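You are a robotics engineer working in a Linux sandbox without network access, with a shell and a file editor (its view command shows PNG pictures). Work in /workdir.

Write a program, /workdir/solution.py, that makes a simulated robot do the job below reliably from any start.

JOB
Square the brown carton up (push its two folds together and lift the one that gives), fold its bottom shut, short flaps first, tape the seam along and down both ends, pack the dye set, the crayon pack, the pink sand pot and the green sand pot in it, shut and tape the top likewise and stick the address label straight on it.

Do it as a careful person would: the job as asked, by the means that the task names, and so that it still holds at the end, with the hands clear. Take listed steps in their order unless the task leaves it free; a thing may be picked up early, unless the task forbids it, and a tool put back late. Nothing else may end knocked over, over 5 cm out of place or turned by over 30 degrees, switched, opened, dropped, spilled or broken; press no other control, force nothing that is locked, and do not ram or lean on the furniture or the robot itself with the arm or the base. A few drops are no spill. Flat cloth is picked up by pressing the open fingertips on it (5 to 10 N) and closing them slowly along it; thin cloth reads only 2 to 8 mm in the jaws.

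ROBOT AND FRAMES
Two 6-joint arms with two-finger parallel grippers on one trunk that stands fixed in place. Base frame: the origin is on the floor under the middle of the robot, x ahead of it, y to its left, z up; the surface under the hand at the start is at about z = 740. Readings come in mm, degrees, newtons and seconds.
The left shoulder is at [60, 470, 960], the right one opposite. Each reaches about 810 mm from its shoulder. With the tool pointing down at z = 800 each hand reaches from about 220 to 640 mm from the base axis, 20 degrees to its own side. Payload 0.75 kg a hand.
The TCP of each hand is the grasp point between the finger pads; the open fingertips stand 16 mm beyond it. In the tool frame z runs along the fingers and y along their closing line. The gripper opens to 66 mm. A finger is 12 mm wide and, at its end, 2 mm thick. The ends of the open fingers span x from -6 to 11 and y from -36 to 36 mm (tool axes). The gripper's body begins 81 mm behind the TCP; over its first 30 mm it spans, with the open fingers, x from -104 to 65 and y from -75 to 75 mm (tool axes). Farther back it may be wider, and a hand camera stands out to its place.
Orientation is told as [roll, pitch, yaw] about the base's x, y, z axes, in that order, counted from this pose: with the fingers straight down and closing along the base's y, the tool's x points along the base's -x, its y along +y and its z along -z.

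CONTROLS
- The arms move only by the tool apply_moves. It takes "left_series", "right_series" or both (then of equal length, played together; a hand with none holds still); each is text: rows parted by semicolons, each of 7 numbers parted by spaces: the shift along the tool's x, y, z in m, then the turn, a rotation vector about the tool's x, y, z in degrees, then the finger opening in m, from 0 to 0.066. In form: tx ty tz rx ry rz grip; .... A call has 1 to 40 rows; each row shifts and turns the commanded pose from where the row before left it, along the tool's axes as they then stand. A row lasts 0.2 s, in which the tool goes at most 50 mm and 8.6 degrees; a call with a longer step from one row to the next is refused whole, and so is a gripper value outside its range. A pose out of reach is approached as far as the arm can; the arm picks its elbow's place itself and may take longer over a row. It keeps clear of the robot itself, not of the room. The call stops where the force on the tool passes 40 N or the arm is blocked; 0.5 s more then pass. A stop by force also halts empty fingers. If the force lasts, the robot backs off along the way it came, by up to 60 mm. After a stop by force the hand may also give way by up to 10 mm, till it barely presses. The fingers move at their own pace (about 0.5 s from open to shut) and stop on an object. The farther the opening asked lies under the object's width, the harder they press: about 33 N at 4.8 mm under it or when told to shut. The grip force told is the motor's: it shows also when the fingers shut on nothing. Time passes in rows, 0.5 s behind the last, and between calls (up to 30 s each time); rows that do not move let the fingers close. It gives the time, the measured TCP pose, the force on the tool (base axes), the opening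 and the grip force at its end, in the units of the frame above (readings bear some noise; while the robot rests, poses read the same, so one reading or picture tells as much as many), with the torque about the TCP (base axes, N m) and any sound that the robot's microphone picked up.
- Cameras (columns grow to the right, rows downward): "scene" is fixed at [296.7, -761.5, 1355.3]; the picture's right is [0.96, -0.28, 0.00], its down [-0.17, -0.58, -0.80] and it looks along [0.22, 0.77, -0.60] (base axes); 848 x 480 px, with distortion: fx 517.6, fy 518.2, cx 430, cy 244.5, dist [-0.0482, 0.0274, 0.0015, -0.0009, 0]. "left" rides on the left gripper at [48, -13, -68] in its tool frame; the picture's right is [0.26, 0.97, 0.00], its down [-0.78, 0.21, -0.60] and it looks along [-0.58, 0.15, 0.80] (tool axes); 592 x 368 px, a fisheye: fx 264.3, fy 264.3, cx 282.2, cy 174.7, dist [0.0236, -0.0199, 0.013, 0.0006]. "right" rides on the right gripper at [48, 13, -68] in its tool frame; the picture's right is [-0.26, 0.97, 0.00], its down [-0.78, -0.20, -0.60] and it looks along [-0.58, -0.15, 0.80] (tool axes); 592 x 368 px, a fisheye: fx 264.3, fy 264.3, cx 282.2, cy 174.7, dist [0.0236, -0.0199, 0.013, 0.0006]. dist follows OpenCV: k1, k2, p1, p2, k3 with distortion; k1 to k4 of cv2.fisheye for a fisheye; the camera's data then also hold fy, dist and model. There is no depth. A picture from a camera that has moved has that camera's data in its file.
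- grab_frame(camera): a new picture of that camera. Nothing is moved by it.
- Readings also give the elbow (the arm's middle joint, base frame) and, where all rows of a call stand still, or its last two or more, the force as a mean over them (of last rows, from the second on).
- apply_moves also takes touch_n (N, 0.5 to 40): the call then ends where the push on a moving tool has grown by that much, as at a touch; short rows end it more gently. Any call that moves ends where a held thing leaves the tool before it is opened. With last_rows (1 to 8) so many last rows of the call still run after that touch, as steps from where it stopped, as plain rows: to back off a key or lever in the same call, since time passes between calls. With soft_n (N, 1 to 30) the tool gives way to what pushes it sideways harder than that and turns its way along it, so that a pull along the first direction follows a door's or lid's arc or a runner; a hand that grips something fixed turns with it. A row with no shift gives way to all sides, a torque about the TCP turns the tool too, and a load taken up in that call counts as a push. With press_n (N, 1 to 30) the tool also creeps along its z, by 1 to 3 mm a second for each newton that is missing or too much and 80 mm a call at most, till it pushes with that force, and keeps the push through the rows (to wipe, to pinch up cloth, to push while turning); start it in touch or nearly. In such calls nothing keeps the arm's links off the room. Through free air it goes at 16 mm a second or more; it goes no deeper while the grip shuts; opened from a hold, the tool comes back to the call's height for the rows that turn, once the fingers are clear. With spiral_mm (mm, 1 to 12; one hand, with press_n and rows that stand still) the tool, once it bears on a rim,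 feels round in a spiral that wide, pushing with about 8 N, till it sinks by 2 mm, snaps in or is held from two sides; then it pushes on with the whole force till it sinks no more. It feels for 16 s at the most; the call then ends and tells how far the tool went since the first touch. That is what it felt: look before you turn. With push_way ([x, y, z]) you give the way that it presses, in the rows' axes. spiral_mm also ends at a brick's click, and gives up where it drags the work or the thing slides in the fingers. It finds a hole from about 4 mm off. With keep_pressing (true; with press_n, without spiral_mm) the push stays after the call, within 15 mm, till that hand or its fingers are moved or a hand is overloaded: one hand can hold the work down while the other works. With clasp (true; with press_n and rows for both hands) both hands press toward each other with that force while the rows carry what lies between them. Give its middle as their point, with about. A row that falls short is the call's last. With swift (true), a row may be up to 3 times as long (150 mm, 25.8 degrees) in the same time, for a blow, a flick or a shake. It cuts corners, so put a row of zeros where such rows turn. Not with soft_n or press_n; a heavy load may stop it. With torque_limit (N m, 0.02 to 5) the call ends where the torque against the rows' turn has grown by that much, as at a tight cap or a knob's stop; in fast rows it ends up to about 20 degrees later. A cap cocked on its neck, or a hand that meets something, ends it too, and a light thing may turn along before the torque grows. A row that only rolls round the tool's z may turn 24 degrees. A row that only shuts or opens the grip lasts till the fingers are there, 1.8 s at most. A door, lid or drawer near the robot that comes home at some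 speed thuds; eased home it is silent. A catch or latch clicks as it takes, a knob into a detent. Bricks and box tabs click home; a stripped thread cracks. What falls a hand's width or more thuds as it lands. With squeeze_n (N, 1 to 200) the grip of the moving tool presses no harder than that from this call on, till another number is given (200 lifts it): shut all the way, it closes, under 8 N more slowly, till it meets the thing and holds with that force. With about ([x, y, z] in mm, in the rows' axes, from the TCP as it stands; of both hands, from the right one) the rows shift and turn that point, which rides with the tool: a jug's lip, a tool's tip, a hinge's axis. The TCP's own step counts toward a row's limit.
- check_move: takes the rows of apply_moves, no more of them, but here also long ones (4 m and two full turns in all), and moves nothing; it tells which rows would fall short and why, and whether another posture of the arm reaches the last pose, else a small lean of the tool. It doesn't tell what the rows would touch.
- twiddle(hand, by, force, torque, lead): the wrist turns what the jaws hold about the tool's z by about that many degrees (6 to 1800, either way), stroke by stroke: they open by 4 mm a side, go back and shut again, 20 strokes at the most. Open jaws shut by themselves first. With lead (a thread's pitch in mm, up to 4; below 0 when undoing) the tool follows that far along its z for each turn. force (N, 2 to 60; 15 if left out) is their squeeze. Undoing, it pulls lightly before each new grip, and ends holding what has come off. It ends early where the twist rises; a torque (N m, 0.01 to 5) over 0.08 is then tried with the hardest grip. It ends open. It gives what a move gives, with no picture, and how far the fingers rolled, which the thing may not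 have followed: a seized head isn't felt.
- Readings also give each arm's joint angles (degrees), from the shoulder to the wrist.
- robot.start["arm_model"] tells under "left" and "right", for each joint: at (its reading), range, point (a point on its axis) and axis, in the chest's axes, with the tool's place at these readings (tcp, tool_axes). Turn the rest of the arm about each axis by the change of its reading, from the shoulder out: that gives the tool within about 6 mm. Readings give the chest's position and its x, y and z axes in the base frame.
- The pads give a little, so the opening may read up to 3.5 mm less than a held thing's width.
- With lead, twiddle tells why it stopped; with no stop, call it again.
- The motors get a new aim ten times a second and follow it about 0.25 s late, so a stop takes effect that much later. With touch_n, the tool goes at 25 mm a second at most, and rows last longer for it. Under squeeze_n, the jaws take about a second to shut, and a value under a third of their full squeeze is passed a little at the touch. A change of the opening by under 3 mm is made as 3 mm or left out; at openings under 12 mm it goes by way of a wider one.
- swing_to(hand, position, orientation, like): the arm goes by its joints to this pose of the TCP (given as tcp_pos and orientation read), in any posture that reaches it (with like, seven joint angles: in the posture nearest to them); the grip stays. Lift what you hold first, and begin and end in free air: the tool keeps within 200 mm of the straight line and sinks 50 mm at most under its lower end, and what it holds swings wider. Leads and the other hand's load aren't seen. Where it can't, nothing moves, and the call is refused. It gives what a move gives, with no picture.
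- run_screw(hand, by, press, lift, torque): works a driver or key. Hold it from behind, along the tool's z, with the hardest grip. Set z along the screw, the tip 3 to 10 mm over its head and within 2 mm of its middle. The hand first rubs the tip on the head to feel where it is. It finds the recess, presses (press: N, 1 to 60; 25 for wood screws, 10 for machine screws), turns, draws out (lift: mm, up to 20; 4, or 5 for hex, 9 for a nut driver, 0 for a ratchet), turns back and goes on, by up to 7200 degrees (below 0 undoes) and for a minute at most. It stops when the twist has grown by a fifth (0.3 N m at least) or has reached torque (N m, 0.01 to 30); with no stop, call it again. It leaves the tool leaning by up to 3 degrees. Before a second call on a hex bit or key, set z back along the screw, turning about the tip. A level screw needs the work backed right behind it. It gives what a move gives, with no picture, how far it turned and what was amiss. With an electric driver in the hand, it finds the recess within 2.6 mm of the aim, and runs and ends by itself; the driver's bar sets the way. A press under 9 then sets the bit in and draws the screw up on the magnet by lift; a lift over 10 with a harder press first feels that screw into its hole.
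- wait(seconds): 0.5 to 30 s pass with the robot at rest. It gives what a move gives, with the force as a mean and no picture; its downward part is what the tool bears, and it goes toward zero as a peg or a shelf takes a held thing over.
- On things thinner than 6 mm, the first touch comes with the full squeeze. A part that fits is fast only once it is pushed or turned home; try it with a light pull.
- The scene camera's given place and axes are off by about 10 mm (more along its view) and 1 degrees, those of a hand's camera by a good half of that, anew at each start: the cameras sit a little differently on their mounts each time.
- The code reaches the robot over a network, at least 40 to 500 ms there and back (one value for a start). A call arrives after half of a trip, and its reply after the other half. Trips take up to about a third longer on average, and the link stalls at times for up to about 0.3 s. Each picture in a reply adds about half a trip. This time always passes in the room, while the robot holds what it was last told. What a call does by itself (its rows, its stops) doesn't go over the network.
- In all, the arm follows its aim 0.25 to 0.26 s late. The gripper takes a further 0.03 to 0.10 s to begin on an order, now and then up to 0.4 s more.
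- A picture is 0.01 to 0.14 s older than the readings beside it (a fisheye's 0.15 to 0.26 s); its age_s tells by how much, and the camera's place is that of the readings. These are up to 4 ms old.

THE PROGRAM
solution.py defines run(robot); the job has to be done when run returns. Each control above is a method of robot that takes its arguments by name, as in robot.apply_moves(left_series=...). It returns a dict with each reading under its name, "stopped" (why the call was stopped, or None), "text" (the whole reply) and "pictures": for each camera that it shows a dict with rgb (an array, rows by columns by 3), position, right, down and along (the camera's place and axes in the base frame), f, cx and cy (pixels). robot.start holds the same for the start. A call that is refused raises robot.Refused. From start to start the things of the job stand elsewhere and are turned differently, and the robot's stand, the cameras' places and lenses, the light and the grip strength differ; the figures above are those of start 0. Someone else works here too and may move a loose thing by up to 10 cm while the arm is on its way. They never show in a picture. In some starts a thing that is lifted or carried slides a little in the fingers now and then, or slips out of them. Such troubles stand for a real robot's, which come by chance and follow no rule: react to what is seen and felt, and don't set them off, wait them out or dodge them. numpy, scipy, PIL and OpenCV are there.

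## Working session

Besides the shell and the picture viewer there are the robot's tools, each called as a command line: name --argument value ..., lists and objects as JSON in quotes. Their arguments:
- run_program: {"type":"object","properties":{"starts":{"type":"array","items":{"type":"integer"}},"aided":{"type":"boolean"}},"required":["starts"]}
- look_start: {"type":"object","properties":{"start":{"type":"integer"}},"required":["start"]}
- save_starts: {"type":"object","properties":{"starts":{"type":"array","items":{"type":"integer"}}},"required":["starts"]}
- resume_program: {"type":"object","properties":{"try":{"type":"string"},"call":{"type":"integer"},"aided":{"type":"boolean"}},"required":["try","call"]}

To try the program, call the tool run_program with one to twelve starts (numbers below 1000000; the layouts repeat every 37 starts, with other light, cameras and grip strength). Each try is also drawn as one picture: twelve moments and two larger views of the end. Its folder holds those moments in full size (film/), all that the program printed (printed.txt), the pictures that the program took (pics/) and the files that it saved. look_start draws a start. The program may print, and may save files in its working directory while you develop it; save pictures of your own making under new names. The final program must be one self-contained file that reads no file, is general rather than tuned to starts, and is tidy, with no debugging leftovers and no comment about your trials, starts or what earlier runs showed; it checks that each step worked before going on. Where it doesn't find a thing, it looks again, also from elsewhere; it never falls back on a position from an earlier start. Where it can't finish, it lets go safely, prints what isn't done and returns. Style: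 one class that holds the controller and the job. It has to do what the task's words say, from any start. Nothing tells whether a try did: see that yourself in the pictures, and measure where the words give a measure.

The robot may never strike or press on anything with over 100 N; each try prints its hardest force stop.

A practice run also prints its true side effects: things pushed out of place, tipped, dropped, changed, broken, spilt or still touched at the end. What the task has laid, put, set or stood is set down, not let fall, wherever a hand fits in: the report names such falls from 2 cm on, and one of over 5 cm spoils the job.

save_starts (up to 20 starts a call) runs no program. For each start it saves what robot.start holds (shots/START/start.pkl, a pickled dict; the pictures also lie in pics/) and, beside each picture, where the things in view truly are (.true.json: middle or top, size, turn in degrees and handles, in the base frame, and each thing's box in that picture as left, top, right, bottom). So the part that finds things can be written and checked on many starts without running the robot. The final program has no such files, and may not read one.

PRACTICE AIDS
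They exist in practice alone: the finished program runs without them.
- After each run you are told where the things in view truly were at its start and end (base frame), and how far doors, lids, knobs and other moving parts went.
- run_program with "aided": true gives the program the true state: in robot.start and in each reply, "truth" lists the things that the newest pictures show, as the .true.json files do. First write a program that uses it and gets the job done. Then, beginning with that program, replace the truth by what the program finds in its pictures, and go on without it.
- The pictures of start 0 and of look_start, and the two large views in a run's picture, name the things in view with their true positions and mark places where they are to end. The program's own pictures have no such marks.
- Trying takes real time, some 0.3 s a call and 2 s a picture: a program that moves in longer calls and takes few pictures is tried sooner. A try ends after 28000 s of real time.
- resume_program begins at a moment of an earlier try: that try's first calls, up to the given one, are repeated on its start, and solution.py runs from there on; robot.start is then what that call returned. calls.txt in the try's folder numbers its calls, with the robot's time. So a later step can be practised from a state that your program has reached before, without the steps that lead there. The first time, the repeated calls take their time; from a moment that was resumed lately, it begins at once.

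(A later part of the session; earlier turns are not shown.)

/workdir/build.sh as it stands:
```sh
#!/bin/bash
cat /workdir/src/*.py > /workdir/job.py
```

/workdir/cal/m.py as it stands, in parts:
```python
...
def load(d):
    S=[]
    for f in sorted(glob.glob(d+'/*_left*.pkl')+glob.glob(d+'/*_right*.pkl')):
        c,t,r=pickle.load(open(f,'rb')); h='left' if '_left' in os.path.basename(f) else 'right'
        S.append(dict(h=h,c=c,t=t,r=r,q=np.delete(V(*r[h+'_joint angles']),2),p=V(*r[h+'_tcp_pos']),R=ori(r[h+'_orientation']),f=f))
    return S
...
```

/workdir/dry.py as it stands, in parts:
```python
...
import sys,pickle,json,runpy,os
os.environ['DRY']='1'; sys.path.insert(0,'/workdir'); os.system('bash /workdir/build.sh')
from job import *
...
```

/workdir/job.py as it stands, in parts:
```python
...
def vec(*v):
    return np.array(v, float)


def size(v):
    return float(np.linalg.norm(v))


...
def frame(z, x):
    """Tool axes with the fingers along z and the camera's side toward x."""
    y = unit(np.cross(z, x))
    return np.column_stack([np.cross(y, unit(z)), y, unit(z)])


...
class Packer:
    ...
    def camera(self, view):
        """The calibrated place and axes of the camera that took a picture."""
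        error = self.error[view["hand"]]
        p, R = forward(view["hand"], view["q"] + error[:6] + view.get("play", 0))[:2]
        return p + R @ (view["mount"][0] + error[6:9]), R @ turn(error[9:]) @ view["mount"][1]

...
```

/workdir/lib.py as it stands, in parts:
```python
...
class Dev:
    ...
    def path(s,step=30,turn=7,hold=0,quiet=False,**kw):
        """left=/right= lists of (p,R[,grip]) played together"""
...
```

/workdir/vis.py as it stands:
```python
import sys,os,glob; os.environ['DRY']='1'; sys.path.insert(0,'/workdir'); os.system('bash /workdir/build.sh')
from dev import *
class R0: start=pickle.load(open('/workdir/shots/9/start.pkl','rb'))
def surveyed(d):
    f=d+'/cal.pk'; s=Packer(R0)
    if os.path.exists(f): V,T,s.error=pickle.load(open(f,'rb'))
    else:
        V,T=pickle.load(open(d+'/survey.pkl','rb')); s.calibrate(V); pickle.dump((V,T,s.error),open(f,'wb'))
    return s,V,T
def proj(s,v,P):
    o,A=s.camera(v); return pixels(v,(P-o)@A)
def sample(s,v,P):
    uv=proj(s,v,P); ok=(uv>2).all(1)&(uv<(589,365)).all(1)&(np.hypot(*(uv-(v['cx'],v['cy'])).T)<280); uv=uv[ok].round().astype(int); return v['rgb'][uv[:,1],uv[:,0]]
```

run_program --starts '[2,9,10]' --aided true

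```text
start 2: the program ran to its end; ended at 65 s after 46 calls; force stops 0; side effects: party label is still touched; picture: runs/078_start2/film.png
truly, at the start (base frame, mm): dye set middle [570.0, -16.0, 756.0], turned 3.0 degrees; brown carton inside top [415.0, -183.0, 818.0], turned -110.0 degrees; crayon pack middle [441.0, 72.0, 751.0], turned 169.0 degrees; sand pot middle [358.0, 229.0, 759.0], turned -61.0 degrees; sand pot middle [319.0, 110.0, 759.0], turned -34.0 degrees; address label middle [555.0, 90.0, 815.0], turned -90.0 degrees; brown carton left bottom flap middle [389.0, -136.0, 748.0], turned to 0.0 degrees (shut 90.0, open 0.0); brown carton front bottom flap middle [374.0, -168.0, 742.0], turned to 0.0 degrees (shut 90.0, open 0.0); brown carton back bottom flap middle [324.0, -309.0, 751.0], turned to 0.0 degrees (shut 90.0, open 0.0); brown carton left wall middle [467.0, -164.0, 748.0], turned to 2.0 degrees (shut 90.0, open 0.0); brown carton right bottom flap middle [315.0, -344.0, 744.0], turned to -0.0 degrees (shut 90.0, open 0.0); brown carton back wall middle [405.0, -338.0, 751.0], turned to 178.0 degrees (shut 90.0, open 0.0); brown carton right wall middle [393.0, -371.0, 744.0], turned to 2.0 degrees (shut 90.0, open 0.0); brown carton left top flap middle [545.0, -191.0, 748.0], turned to 0.0 degrees (shut 90.0, open 0.0); brown carton front top flap middle [536.0, -226.0, 742.0], turned to 0.0 degrees (shut 90.0, open 0.0); brown carton back top flap middle [486.0, -367.0, 751.0], turned to 0.0 degrees (shut 90.0, open 0.0)
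truly, at the end (base frame, mm): brown carton middle [455.0, -197.0, 742.0], turned -110.0 degrees; dye set middle [570.0, -16.0, 756.0], turned 3.0 degrees; brown carton inside top [415.0, -183.0, 818.0], turned -110.0 degrees; crayon pack middle [441.0, 72.0, 751.0], turned 169.0 degrees; sand pot middle [358.0, 229.0, 759.0], turned -61.0 degrees; sand pot middle [319.0, 110.0, 759.0], turned -34.0 degrees; address label middle [510.0, 89.0, 903.0], turned -90.0 degrees; label feeder middle [581.0, 90.0, 777.0], turned -90.0 degrees; brown carton right bottom flap middle [315.0, -344.0, 744.0], turned to -0.0 degrees (shut 90.0, open 0.0); brown carton back bottom flap middle [324.0, -309.0, 751.0], turned to 0.0 degrees (shut 90.0, open 0.0); brown carton left bottom flap middle [389.0, -136.0, 748.0], turned to 0.0 degrees (shut 90.0, open 0.0); brown carton right wall middle [393.0, -371.0, 744.0], turned to 2.0 degrees (shut 90.0, open 0.0); brown carton back wall middle [405.0, -338.0, 751.0], turned to 178.0 degrees (shut 90.0, open 0.0); brown carton left wall middle [467.0, -164.0, 748.0], turned to 2.0 degrees (shut 90.0, open 0.0); brown carton front bottom flap middle [374.0, -168.0, 742.0], turned to 0.0 degrees (shut 90.0, open 0.0); brown carton left top flap middle [545.0, -191.0, 748.0], turned to 0.0 degrees (shut 90.0, open 0.0)
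truly, parts that move: brown carton left bottom flap turns from 90 (shut) to 0 (open) degrees: 0 at the start, 0 to 0 on the way, 0 at the end; brown carton front bottom flap turns from 90 (shut) to 0 (open) degrees: 0 at the start, 0 to 0 on the way, 0 at the end; brown carton back bottom flap turns from 90 (shut) to 0 (open) degrees: 0 at the start, 0 to 0 on the way, 0 at the end; brown carton left wall turns from 90 (shut) to 0 (open) degrees: 2 at the start, 2 to 2 on the way, 2 at the end; brown carton right bottom flap turns from 90 (shut) to 0 (open) degrees: -0 at the start, -0 to -0 on the way, -0 at the end; brown carton back wall turns from 90 (shut) to 0 (open) degrees: 178 at the start, 178 to 178 on the way, 178 at the end; brown carton right wall turns from 90 (shut) to 0 (open) degrees: 2 at the start, 2 to 2 on the way, 2 at the end; brown carton left top flap turns from 90 (shut) to 0 (open) degrees: 0 at the start, 0 to 0 on the way, 0 at the end

start 9: the program ran to its end; ended at 100 s after 62 calls; force stops 0; side effects: party label is still touched; picture: runs/078_start9/film.png
truly, at the start (base frame, mm): brown carton middle [437.0, -64.0, 742.0], turned -93.0 degrees; dye set middle [321.0, 134.0, 756.0], turned 102.0 degrees; brown carton inside top [395.0, -62.0, 818.0], turned -93.0 degrees; crayon pack middle [460.0, 193.0, 751.0], turned 107.0 degrees; sand pot middle [335.0, 304.0, 759.0], turned -78.0 degrees; sand pot middle [422.0, 339.0, 759.0], turned -13.0 degrees; address label middle [611.0, 151.0, 815.0], turned -103.0 degrees; brown carton left bottom flap middle [356.0, -25.0, 748.0], turned to 0.0 degrees (shut 90.0, open 0.0); brown carton front bottom flap middle [351.0, -60.0, 742.0], turned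 to 0.0 degrees (shut 90.0, open 0.0); brown carton left wall middle [439.0, -29.0, 748.0], turned to 2.0 degrees (shut 90.0, open 0.0); brown carton back bottom flap middle [343.0, -209.0, 751.0], turned to 0.0 degrees (shut 90.0, open 0.0); brown carton left top flap middle [521.0, -33.0, 748.0], turned to 0.0 degrees (shut 90.0, open 0.0); brown carton back wall middle [429.0, -214.0, 751.0], turned to 178.0 degrees (shut 90.0, open 0.0); brown carton front top flap middle [523.0, -69.0, 742.0], turned to 0.0 degrees (shut 90.0, open 0.0); brown carton right bottom flap middle [345.0, -245.0, 744.0], turned to -0.0 degrees (shut 90.0, open 0.0); brown carton right wall middle [427.0, -249.0, 744.0], turned to 2.0 degrees (shut 90.0, open 0.0)
truly, at the end (base frame, mm): brown carton middle [422.0, 10.0, 742.0], turned -87.0 degrees; dye set middle [316.0, 161.0, 756.0], turned 93.0 degrees; brown carton inside top [380.0, 7.0, 819.0], turned -87.0 degrees; crayon pack middle [460.0, 193.0, 751.0], turned 107.0 degrees; sand pot middle [335.0, 304.0, 759.0], turned -78.0 degrees; sand pot middle [422.0, 339.0, 759.0], turned -13.0 degrees; address label middle [387.0, 88.0, 803.0], turned -138.0 degrees; brown carton left bottom flap middle [338.0, 40.0, 748.0], turned to 0.7 degrees (shut 90.0, open 0.0); brown carton left wall middle [420.0, 45.0, 748.0], turned to 2.0 degrees (shut 90.0, open 0.0); brown carton front bottom flap middle [336.0, 4.0, 742.0], turned to -0.3 degrees (shut 90.0, open 0.0); brown carton left top flap middle [502.0, 50.0, 748.0], turned to -0.3 degrees (shut 90.0, open 0.0); brown carton front top flap middle [508.0, 15.0, 742.0], turned to 0.6 degrees (shut 90.0, open 0.0); brown carton back wall middle [431.0, -140.0, 751.0], turned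 to 178.0 degrees (shut 90.0, open 0.0); brown carton back bottom flap middle [345.0, -145.0, 751.0], turned to 0.0 degrees (shut 90.0, open 0.0); label feeder middle [637.0, 145.0, 777.0], turned -103.0 degrees; brown carton back top flap middle [517.0, -135.0, 751.0], turned to 0.0 degrees (shut 90.0, open 0.0)
truly, parts that move: brown carton left bottom flap turns from 90 (shut) to 0 (open) degrees: 0 at the start, 0 to 0.8 on the way, 0.7 at the end; brown carton front bottom flap turns from 90 (shut) to 0 (open) degrees: 0 at the start, -0.4 to 0 on the way, -0.3 at the end; brown carton left wall turns from 90 (shut) to 0 (open) degrees: 2 at the start, 2 to 2 on the way, 2 at the end; brown carton back bottom flap turns from 90 (shut) to 0 (open) degrees: 0 at the start, 0 to 0 on the way, 0 at the end; brown carton left top flap turns from 90 (shut) to 0 (open) degrees: 0 at the start, -0.4 to 0 on the way, -0.3 at the end; brown carton back wall turns from 90 (shut) to 0 (open) degrees: 178 at the start, 178 to 178 on the way, 178 at the end; brown carton front top flap turns from 90 (shut) to 0 (open) degrees: 0 at the start, 0 to 0.8 on the way, 0.6 at the end; brown carton right bottom flap turns from 90 (shut) to 0 (open) degrees: -0 at the start, -0 to -0 on the way, -0 at the end

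start 10: the program ran to its end; ended at 81 s after 62 calls; force stops 0; side effects: party label is still touched; picture: runs/078_start10/film.png
truly, at the start (base frame, mm): brown carton middle [346.0, -218.0, 742.0], turned -89.0 degrees; dye set middle [237.0, 104.0, 756.0], turned 91.0 degrees; brown carton inside top [304.0, -219.0, 818.0], turned -89.0 degrees; crayon pack middle [348.0, 289.0, 751.0], turned 154.0 degrees; sand pot middle [359.0, 71.0, 759.0], turned -28.0 degrees; sand pot middle [421.0, 173.0, 759.0], turned 160.0 degrees; address label middle [535.0, 58.0, 815.0], turned -63.0 degrees; brown carton left top flap middle [428.0, -182.0, 748.0], turned to 0.0 degrees (shut 90.0, open 0.0); brown carton left wall middle [346.0, -183.0, 748.0], turned to 2.0 degrees (shut 90.0, open 0.0); brown carton front top flap middle [433.0, -217.0, 742.0], turned to 0.0 degrees (shut 90.0, open 0.0); brown carton back top flap middle [435.0, -367.0, 751.0], turned to 0.0 degrees (shut 90.0, open 0.0); brown carton left bottom flap middle [264.0, -184.0, 748.0], turned to 0.0 degrees (shut 90.0, open 0.0); brown carton back wall middle [348.0, -368.0, 751.0], turned to 178.0 degrees (shut 90.0, open 0.0); brown carton front bottom flap middle [260.0, -219.0, 742.0], turned to 0.0 degrees (shut 90.0, open 0.0); brown carton right top flap middle [431.0, -402.0, 744.0], turned to -0.0 degrees (shut 90.0, open 0.0); brown carton right wall middle [349.0, -403.0, 744.0], turned to 2.0 degrees (shut 90.0, open 0.0)
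truly, at the end (base frame, mm): brown carton middle [301.0, -290.0, 742.0], turned -78.0 degrees; dye set middle [237.0, 104.0, 756.0], turned 91.0 degrees; brown carton inside top [260.0, -298.0, 818.0], turned -78.0 degrees; crayon pack middle [348.0, 289.0, 751.0], turned 154.0 degrees; sand pot middle [359.0, 71.0, 759.0], turned -28.0 degrees; sand pot middle [421.0, 173.0, 759.0], turned 160.0 degrees; address label middle [345.0, -263.0, 801.0], turned -17.0 degrees; brown carton left wall middle [294.0, -255.0, 748.0], turned to 2.0 degrees (shut 90.0, open 0.0); brown carton front top flap middle [386.0, -272.0, 742.0], turned to 0.2 degrees (shut 90.0, open 0.0); brown carton left top flap middle [375.0, -238.0, 748.0], turned to 0.0 degrees (shut 90.0, open 0.0); brown carton left bottom flap middle [213.0, -272.0, 748.0], turned to 0.2 degrees (shut 90.0, open 0.0); brown carton front bottom flap middle [217.0, -307.0, 742.0], turned to 0.2 degrees (shut 90.0, open 0.0); brown carton back wall middle [332.0, -436.0, 751.0], turned to 178.0 degrees (shut 90.0, open 0.0); brown carton back top flap middle [417.0, -419.0, 751.0], turned to 0.0 degrees (shut 90.0, open 0.0); brown carton right wall middle [339.0, -471.0, 744.0], turned to 2.0 degrees (shut 90.0, open 0.0); brown carton back bottom flap middle [248.0, -454.0, 751.0], turned to 0.0 degrees (shut 90.0, open 0.0)
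truly, parts that move: brown carton left top flap turns from 90 (shut) to 0 (open) degrees: 0 at the start, 0 to 0.4 on the way, 0 at the end; brown carton left wall turns from 90 (shut) to 0 (open) degrees: 2 at the start, 2 to 2 on the way, 2 at the end; brown carton front top flap turns from 90 (shut) to 0 (open) degrees: 0 at the start, 0 to 0.2 on the way, 0.2 at the end; brown carton back top flap turns from 90 (shut) to 0 (open) degrees: 0 at the start, 0 to 0 on the way, 0 at the end; brown carton left bottom flap turns from 90 (shut) to 0 (open) degrees: 0 at the start, 0 to 0.2 on the way, 0.2 at the end; brown carton back wall turns from 90 (shut) to 0 (open) degrees: 178 at the start, 178 to 178 on the way, 178 at the end; brown carton front bottom flap turns from 90 (shut) to 0 (open) degrees: 0 at the start, 0 to 0.2 on the way, 0.2 at the end; brown carton right top flap turns from 90 (shut) to 0 (open) degrees: -0 at the start, -0 to -0 on the way, 0 at the end
```

```bash
cd /workdir; for i in 9 10; do grep -v '^\[' runs/078_start$i/log.txt | sed "s/'name': 'address label', //;s/'size': .76.0, 114.0, 0.0., //" | cut -c1-130; done; grep '^\[' runs/078_start9/log.txt | cut -c1-90; cat > pm.py <<'E'
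"""pm.py dir cols scale [x0,y0,x1,y1] [glob]: montage of saved hand pictures"""
import sys,glob,pickle,cv2,numpy as np,os
sys.path.insert(0,'/workdir')
F=[f for d in sys.argv[1].split('+') for f in sorted(glob.glob('runs/'+d+'.pkl'))]; c=int(sys.argv[2]); sc=float(sys.argv[3]); I=[]
for f in F:
    im=pickle.load(open(f,'rb'))[0]['rgb'][...,::-1]
    if len(sys.argv)>4: x0,y0,x1,y1=map(int,sys.argv[4].split(',')); im=im[y0:y1,x0:x1]
    im=cv2.resize(im,None,fx=sc,fy=sc,interpolation=cv2.INTER_AREA); cv2.putText(im,f.split('start')[1][:-4],(3,12),0,.4,(0,255,255)); I.append(im)
I+=[I[0]*0]*(-len(I)%c); cv2.imwrite('v/a.png',np.vstack([np.hstack(I[k:k+c]) for k in range(0,len(I),c)]))
E
rm runs/078_start9/0[0-2]*.pkl runs/078_start10/0[0-2]*.pkl; ls runs/078_start9 runs/078_start10; python3 pm.py '078_start9/0[3-6]*_left' 4 .6
```

```text
55 [(np.float64(26.47077157520785), 'left', 1), (np.float64(26.47077157520785), 'left', -1)]
before {'centre': [611.0, 151.0, 815.0], 'yaw': -103.0, 'tilt': 0, 'foot_top_z': [814.0, 816.0]}
in {'centre': [611.0, 151.0, 815.0], 'yaw': -103.0, 'tilt': 0, 'foot_top_z': [814.0, 816.0]}
shut {'centre': [611.0, 153.0, 831.0], 'yaw': -102.0, 'tilt': 1, 'foot_top_z': [815.0, 846.0]}
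pull {'centre': [590.0, 156.0, 839.0], 'yaw': -102.0, 'tilt': 22, 'foot_top_z': [815.0, 862.0]}
up {'centre': [556.0, 164.0, 898.0], 'yaw': -102.0, 'tilt': 63, 'foot_top_z': [849.0, 948.0]}
over {'centre': [411.0, -5.0, 848.0], 'yaw': -160.0, 'tilt': 63, 'foot_top_z': [798.0, 898.0]}
75 {'centre': [412.0, -10.0, 798.0], 'yaw': -160.0, 'tilt': 51, 'foot_top_z': [751.0, 845.0]}
45 {'centre': [414.0, -8.0, 783.0], 'yaw': -159.0, 'tilt': 33, 'foot_top_z': [750.0, 815.0]}
10 {'centre': [412.0, 10.0, 765.0], 'yaw': -159.0, 'tilt': 1, 'foot_top_z': [750.0, 780.0]}
off {'centre': [400.0, 38.0, 765.0], 'yaw': -157.0, 'tilt': 21, 'foot_top_z': [750.0, 779.0]}
away {'centre': [387.0, 88.0, 803.0], 'yaw': -138.0, 'tilt': 73, 'foot_top_z': [748.0, 858.0]}
45 [(np.float64(3.782944944772325), 'left', 1), (np.float64(16.22948964492339), 'right', 1), (np.float64(16.22948964492339), 'righ
before {'centre': [535.0, 58.0, 815.0], 'yaw': -63.0, 'tilt': 0, 'foot_top_z': [814.0, 816.0]}
in {'centre': [535.0, 58.0, 815.0], 'yaw': -63.0, 'tilt': 0, 'foot_top_z': [814.0, 816.0]}
shut {'centre': [529.0, 57.0, 840.0], 'yaw': -62.0, 'tilt': 43, 'foot_top_z': [815.0, 865.0]}
pull {'centre': [520.0, 51.0, 834.0], 'yaw': -62.0, 'tilt': 16, 'foot_top_z': [815.0, 853.0]}
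up {'centre': [491.0, 36.0, 895.0], 'yaw': -62.0, 'tilt': 55, 'foot_top_z': [850.0, 941.0]}
over {'centre': [404.0, -191.0, 846.0], 'yaw': -33.0, 'tilt': 63, 'foot_top_z': [797.0, 896.0]}
75 {'centre': [406.0, -186.0, 795.0], 'yaw': -33.0, 'tilt': 54, 'foot_top_z': [749.0, 841.0]}
45 {'centre': [403.0, -188.0, 780.0], 'yaw': -33.0, 'tilt': 32, 'foot_top_z': [749.0, 812.0]}
10 {'centre': [394.0, -199.0, 764.0], 'yaw': -32.0, 'tilt': 1, 'foot_top_z': [748.0, 780.0]}
off {'centre': [372.0, -223.0, 762.0], 'yaw': -26.0, 'tilt': 18, 'foot_top_z': [748.0, 775.0]}
away {'centre': [345.0, -263.0, 801.0], 'yaw': -17.0, 'tilt': 63, 'foot_top_z': [749.0, 852.0]}
[28|46] job:12 r 413,-402,1033 e 1,0,1 g66 F3   | 433,-139,746 y-93 t0 
[30|52] job:12 r 250,-400,1001 e -0,-0,1 g66 F3  
[31|52] job:15 l 415,96,1034 e -1,0,1 g66 F7  
[33|60] job:15 l 551,166,888 e 1,1,-0 g34 F3  
[34|62] job:16 l 555,164,807 e -1,0,-1 g34 F3  
[35|63] job:16 l 558,162,810 e 2,-2,1 g34 F3  
[36|65] job:16 l 554,165,808 e -2,2,-1 g34 F7  
[37|66] job:16 l 554,166,809 e -2,2,-0 g34 F8  
[39|69] job:17 l 585,157,808 e -0,-0,-0 g34 F7  
[41|71] job:19 l 582,159,827 e 4,1,10 g0 F10  
[43|74] job:20 l 562,162,842 e -1,-0,0 g0 F9  
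[45|77] job:21 l 548,165,928 e -0,-0,1 g0 F4  
[47|79] job:24 l 550,164,933 e 1,-1,6 g0 F3  
[48|82] job:24 l 410,8,878 e -2,1,-3 g0 F3  
[51|86] job:25 l 411,6,826 e -2,0,-0 g0 F3  
[53|88] job:26 l 407,21,795 e -0,1,-1 g0 F1  
[55|92] job:27 l 403,42,761 e 3,-0,0 g0 F5   | 428,-138,746 y-96 t1 
[58|94] job:28 l 403,41,762 e 3,-1,1 g12 F4   | 428,-138,746 y-95 t0 
[59|96] job:28 l 390,68,765 e -0,0,-1 g12 F8   | 423,-114,746 y-94 t0 
[61|99] job:29 l 383,93,841 e 1,2,-0 g12 F7   | 426,-65,746 y-87 t0 
runs/078_start10:
038_right.pkl
040_right.pkl
042_right.pkl
044_right.pkl
046_right.pkl
049_right.pkl
050_scene.pkl
052_right.pkl
054_right.pkl
056_right.pkl
057_scene.pkl
060_right.pkl
062_right.pkl
calls.txt
film
film.png
lay.pkl
log.txt
pics
printed.txt
solution.py
states.pkl

runs/078_start9:
038_left.pkl
040_left.pkl
042_left.pkl
044_left.pkl
046_left.pkl
049_left.pkl
050_scene.pkl
052_left.pkl
054_left.pkl
056_left.pkl
057_scene.pkl
060_left.pkl
062_left.pkl
calls.txt
film
film.png
lay.pkl
log.txt
pics
printed.txt
solution.py
states.pkl
```

View /workdir/v/a.png

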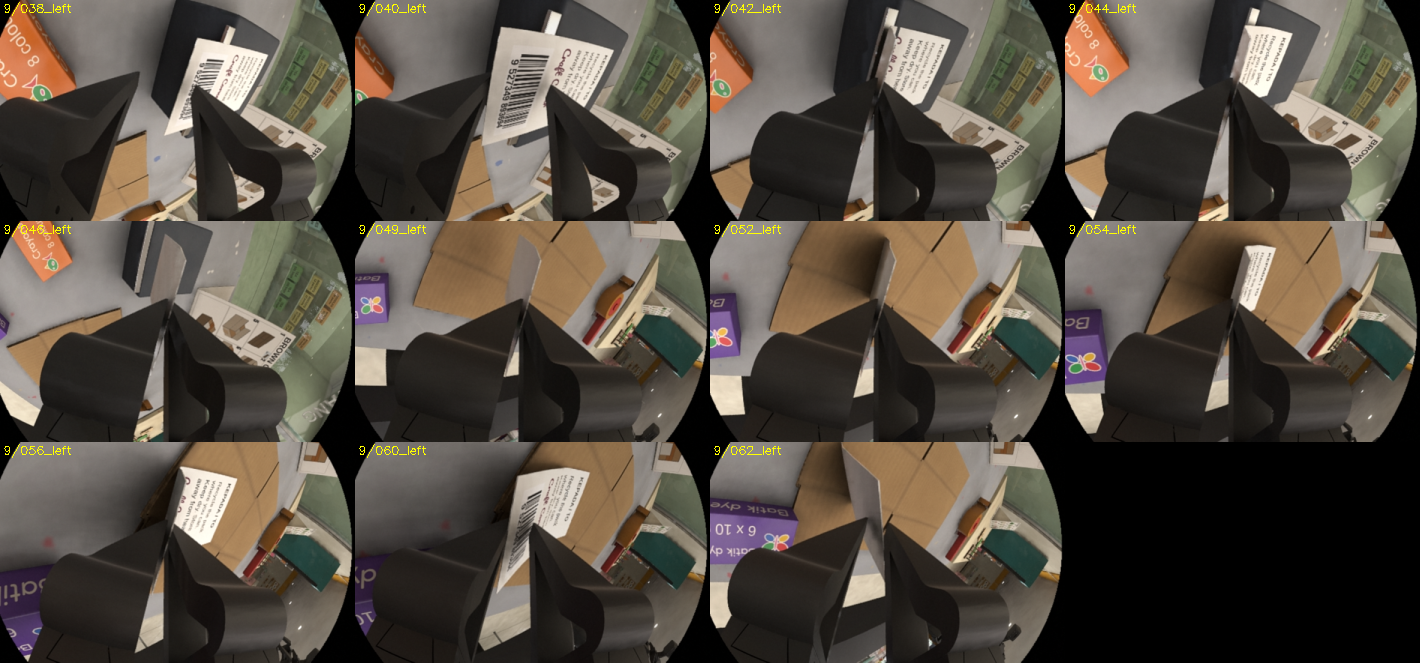

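```bash
cd /workdir
cat > /tmp/a.py <<'E'
import sys; sys.path.insert(0,'/workdir')
from vis import *
r=[]
for i,k in ((2,5),(1,5)):
    s,V,T=surveyed(f'/workdir/runs/077_start{i}'); c=vec(690,-130,800)
    for k in (4,5):
        v=V[k]; o,A=s.camera(v); A=frame(c-o,np.cross(c-o,Z)); h=260/size(c-o)
        L=np.stack(np.broadcast_arrays(*np.meshgrid(np.linspace(-h,h,640),np.linspace(-h/2,h/2,320)),1),-1)
        r.append(s.sample(v,v['rgb'],o+L@A.T))
cv2.imwrite('/workdir/v/a.png',np.vstack([np.hstack(r[:2]),np.hstack(r[2:])])[...,::-1])
E
python3 /tmp/a.py
```

```text
(no output)
```

View /workdir/v/a.png

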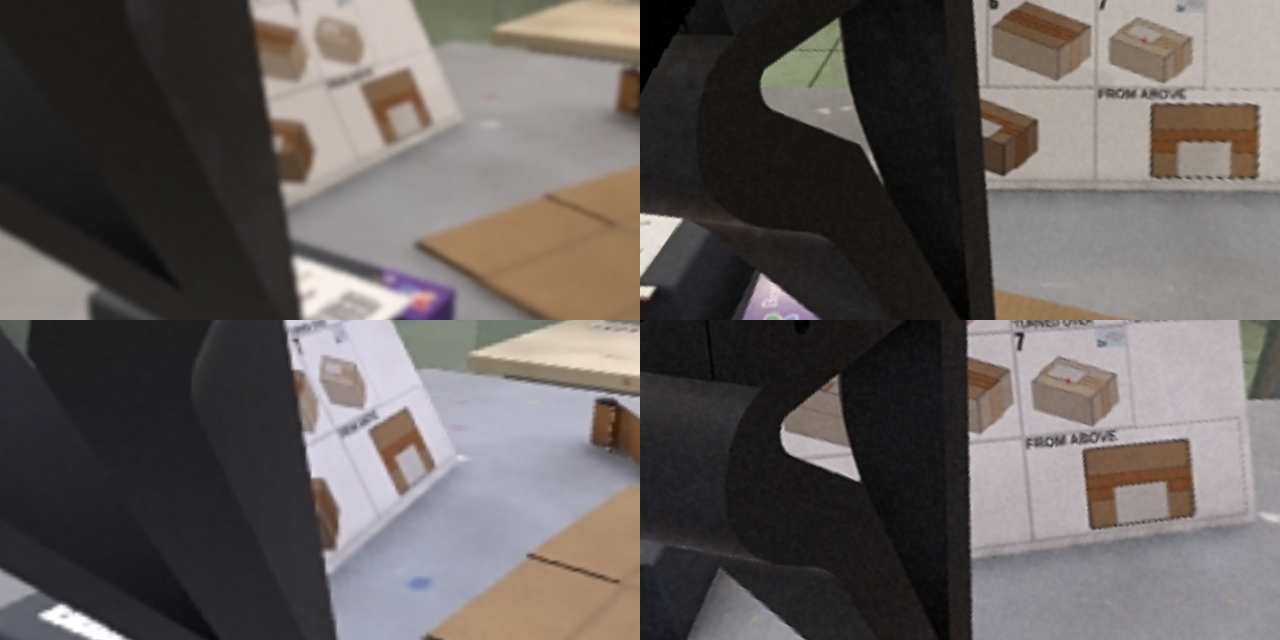

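```bash
cd /workdir; ls runs/075_start9/*.pkl runs/076_start9/*.pkl runs/074_start9/*.pkl; grep 'gun rot' -B1 runs/075_start9/log.txt | grep -o 'RO.*\|gun rot.*' | paste - -; python3 pm.py '075_start9/*_right+074_start9/*_right' 3 .75
```

```text
runs/075_start9/097_right.pkl
runs/075_start9/099_right.pkl
runs/075_start9/106_right.pkl
runs/075_start9/119_right.pkl
runs/075_start9/140_right.pkl
runs/075_start9/142_right.pkl
runs/075_start9/150_right.pkl
runs/075_start9/163_right.pkl
runs/076_start9/167_scene.pkl
runs/076_start9/181_scene.pkl
runs/076_start9/states.pkl
RO 179,-27,13 	gun rot [1.6 2.6 0. ]
RO 190,-30,8 	gun rot [-1.   4.7  1.3]
RO 186,-32,9 	gun rot [-0.7  4.6  0.9]
RO 190,-31,11 snap	gun rot [-0.3  3.6  1.2]
RO 180,-26,10 	gun rot [0.3 3.2 0.7]
RO 189,-33,5 	gun rot [-0.2  5.3  0.7]
RO 190,-31,7 	gun rot [-0.6  4.8  1.4]
RO 194,-32,11 snap	gun rot [-0.4  3.4  0.8]ls: cannot access 'runs/074_start9/*.pkl': No such file or directory
```

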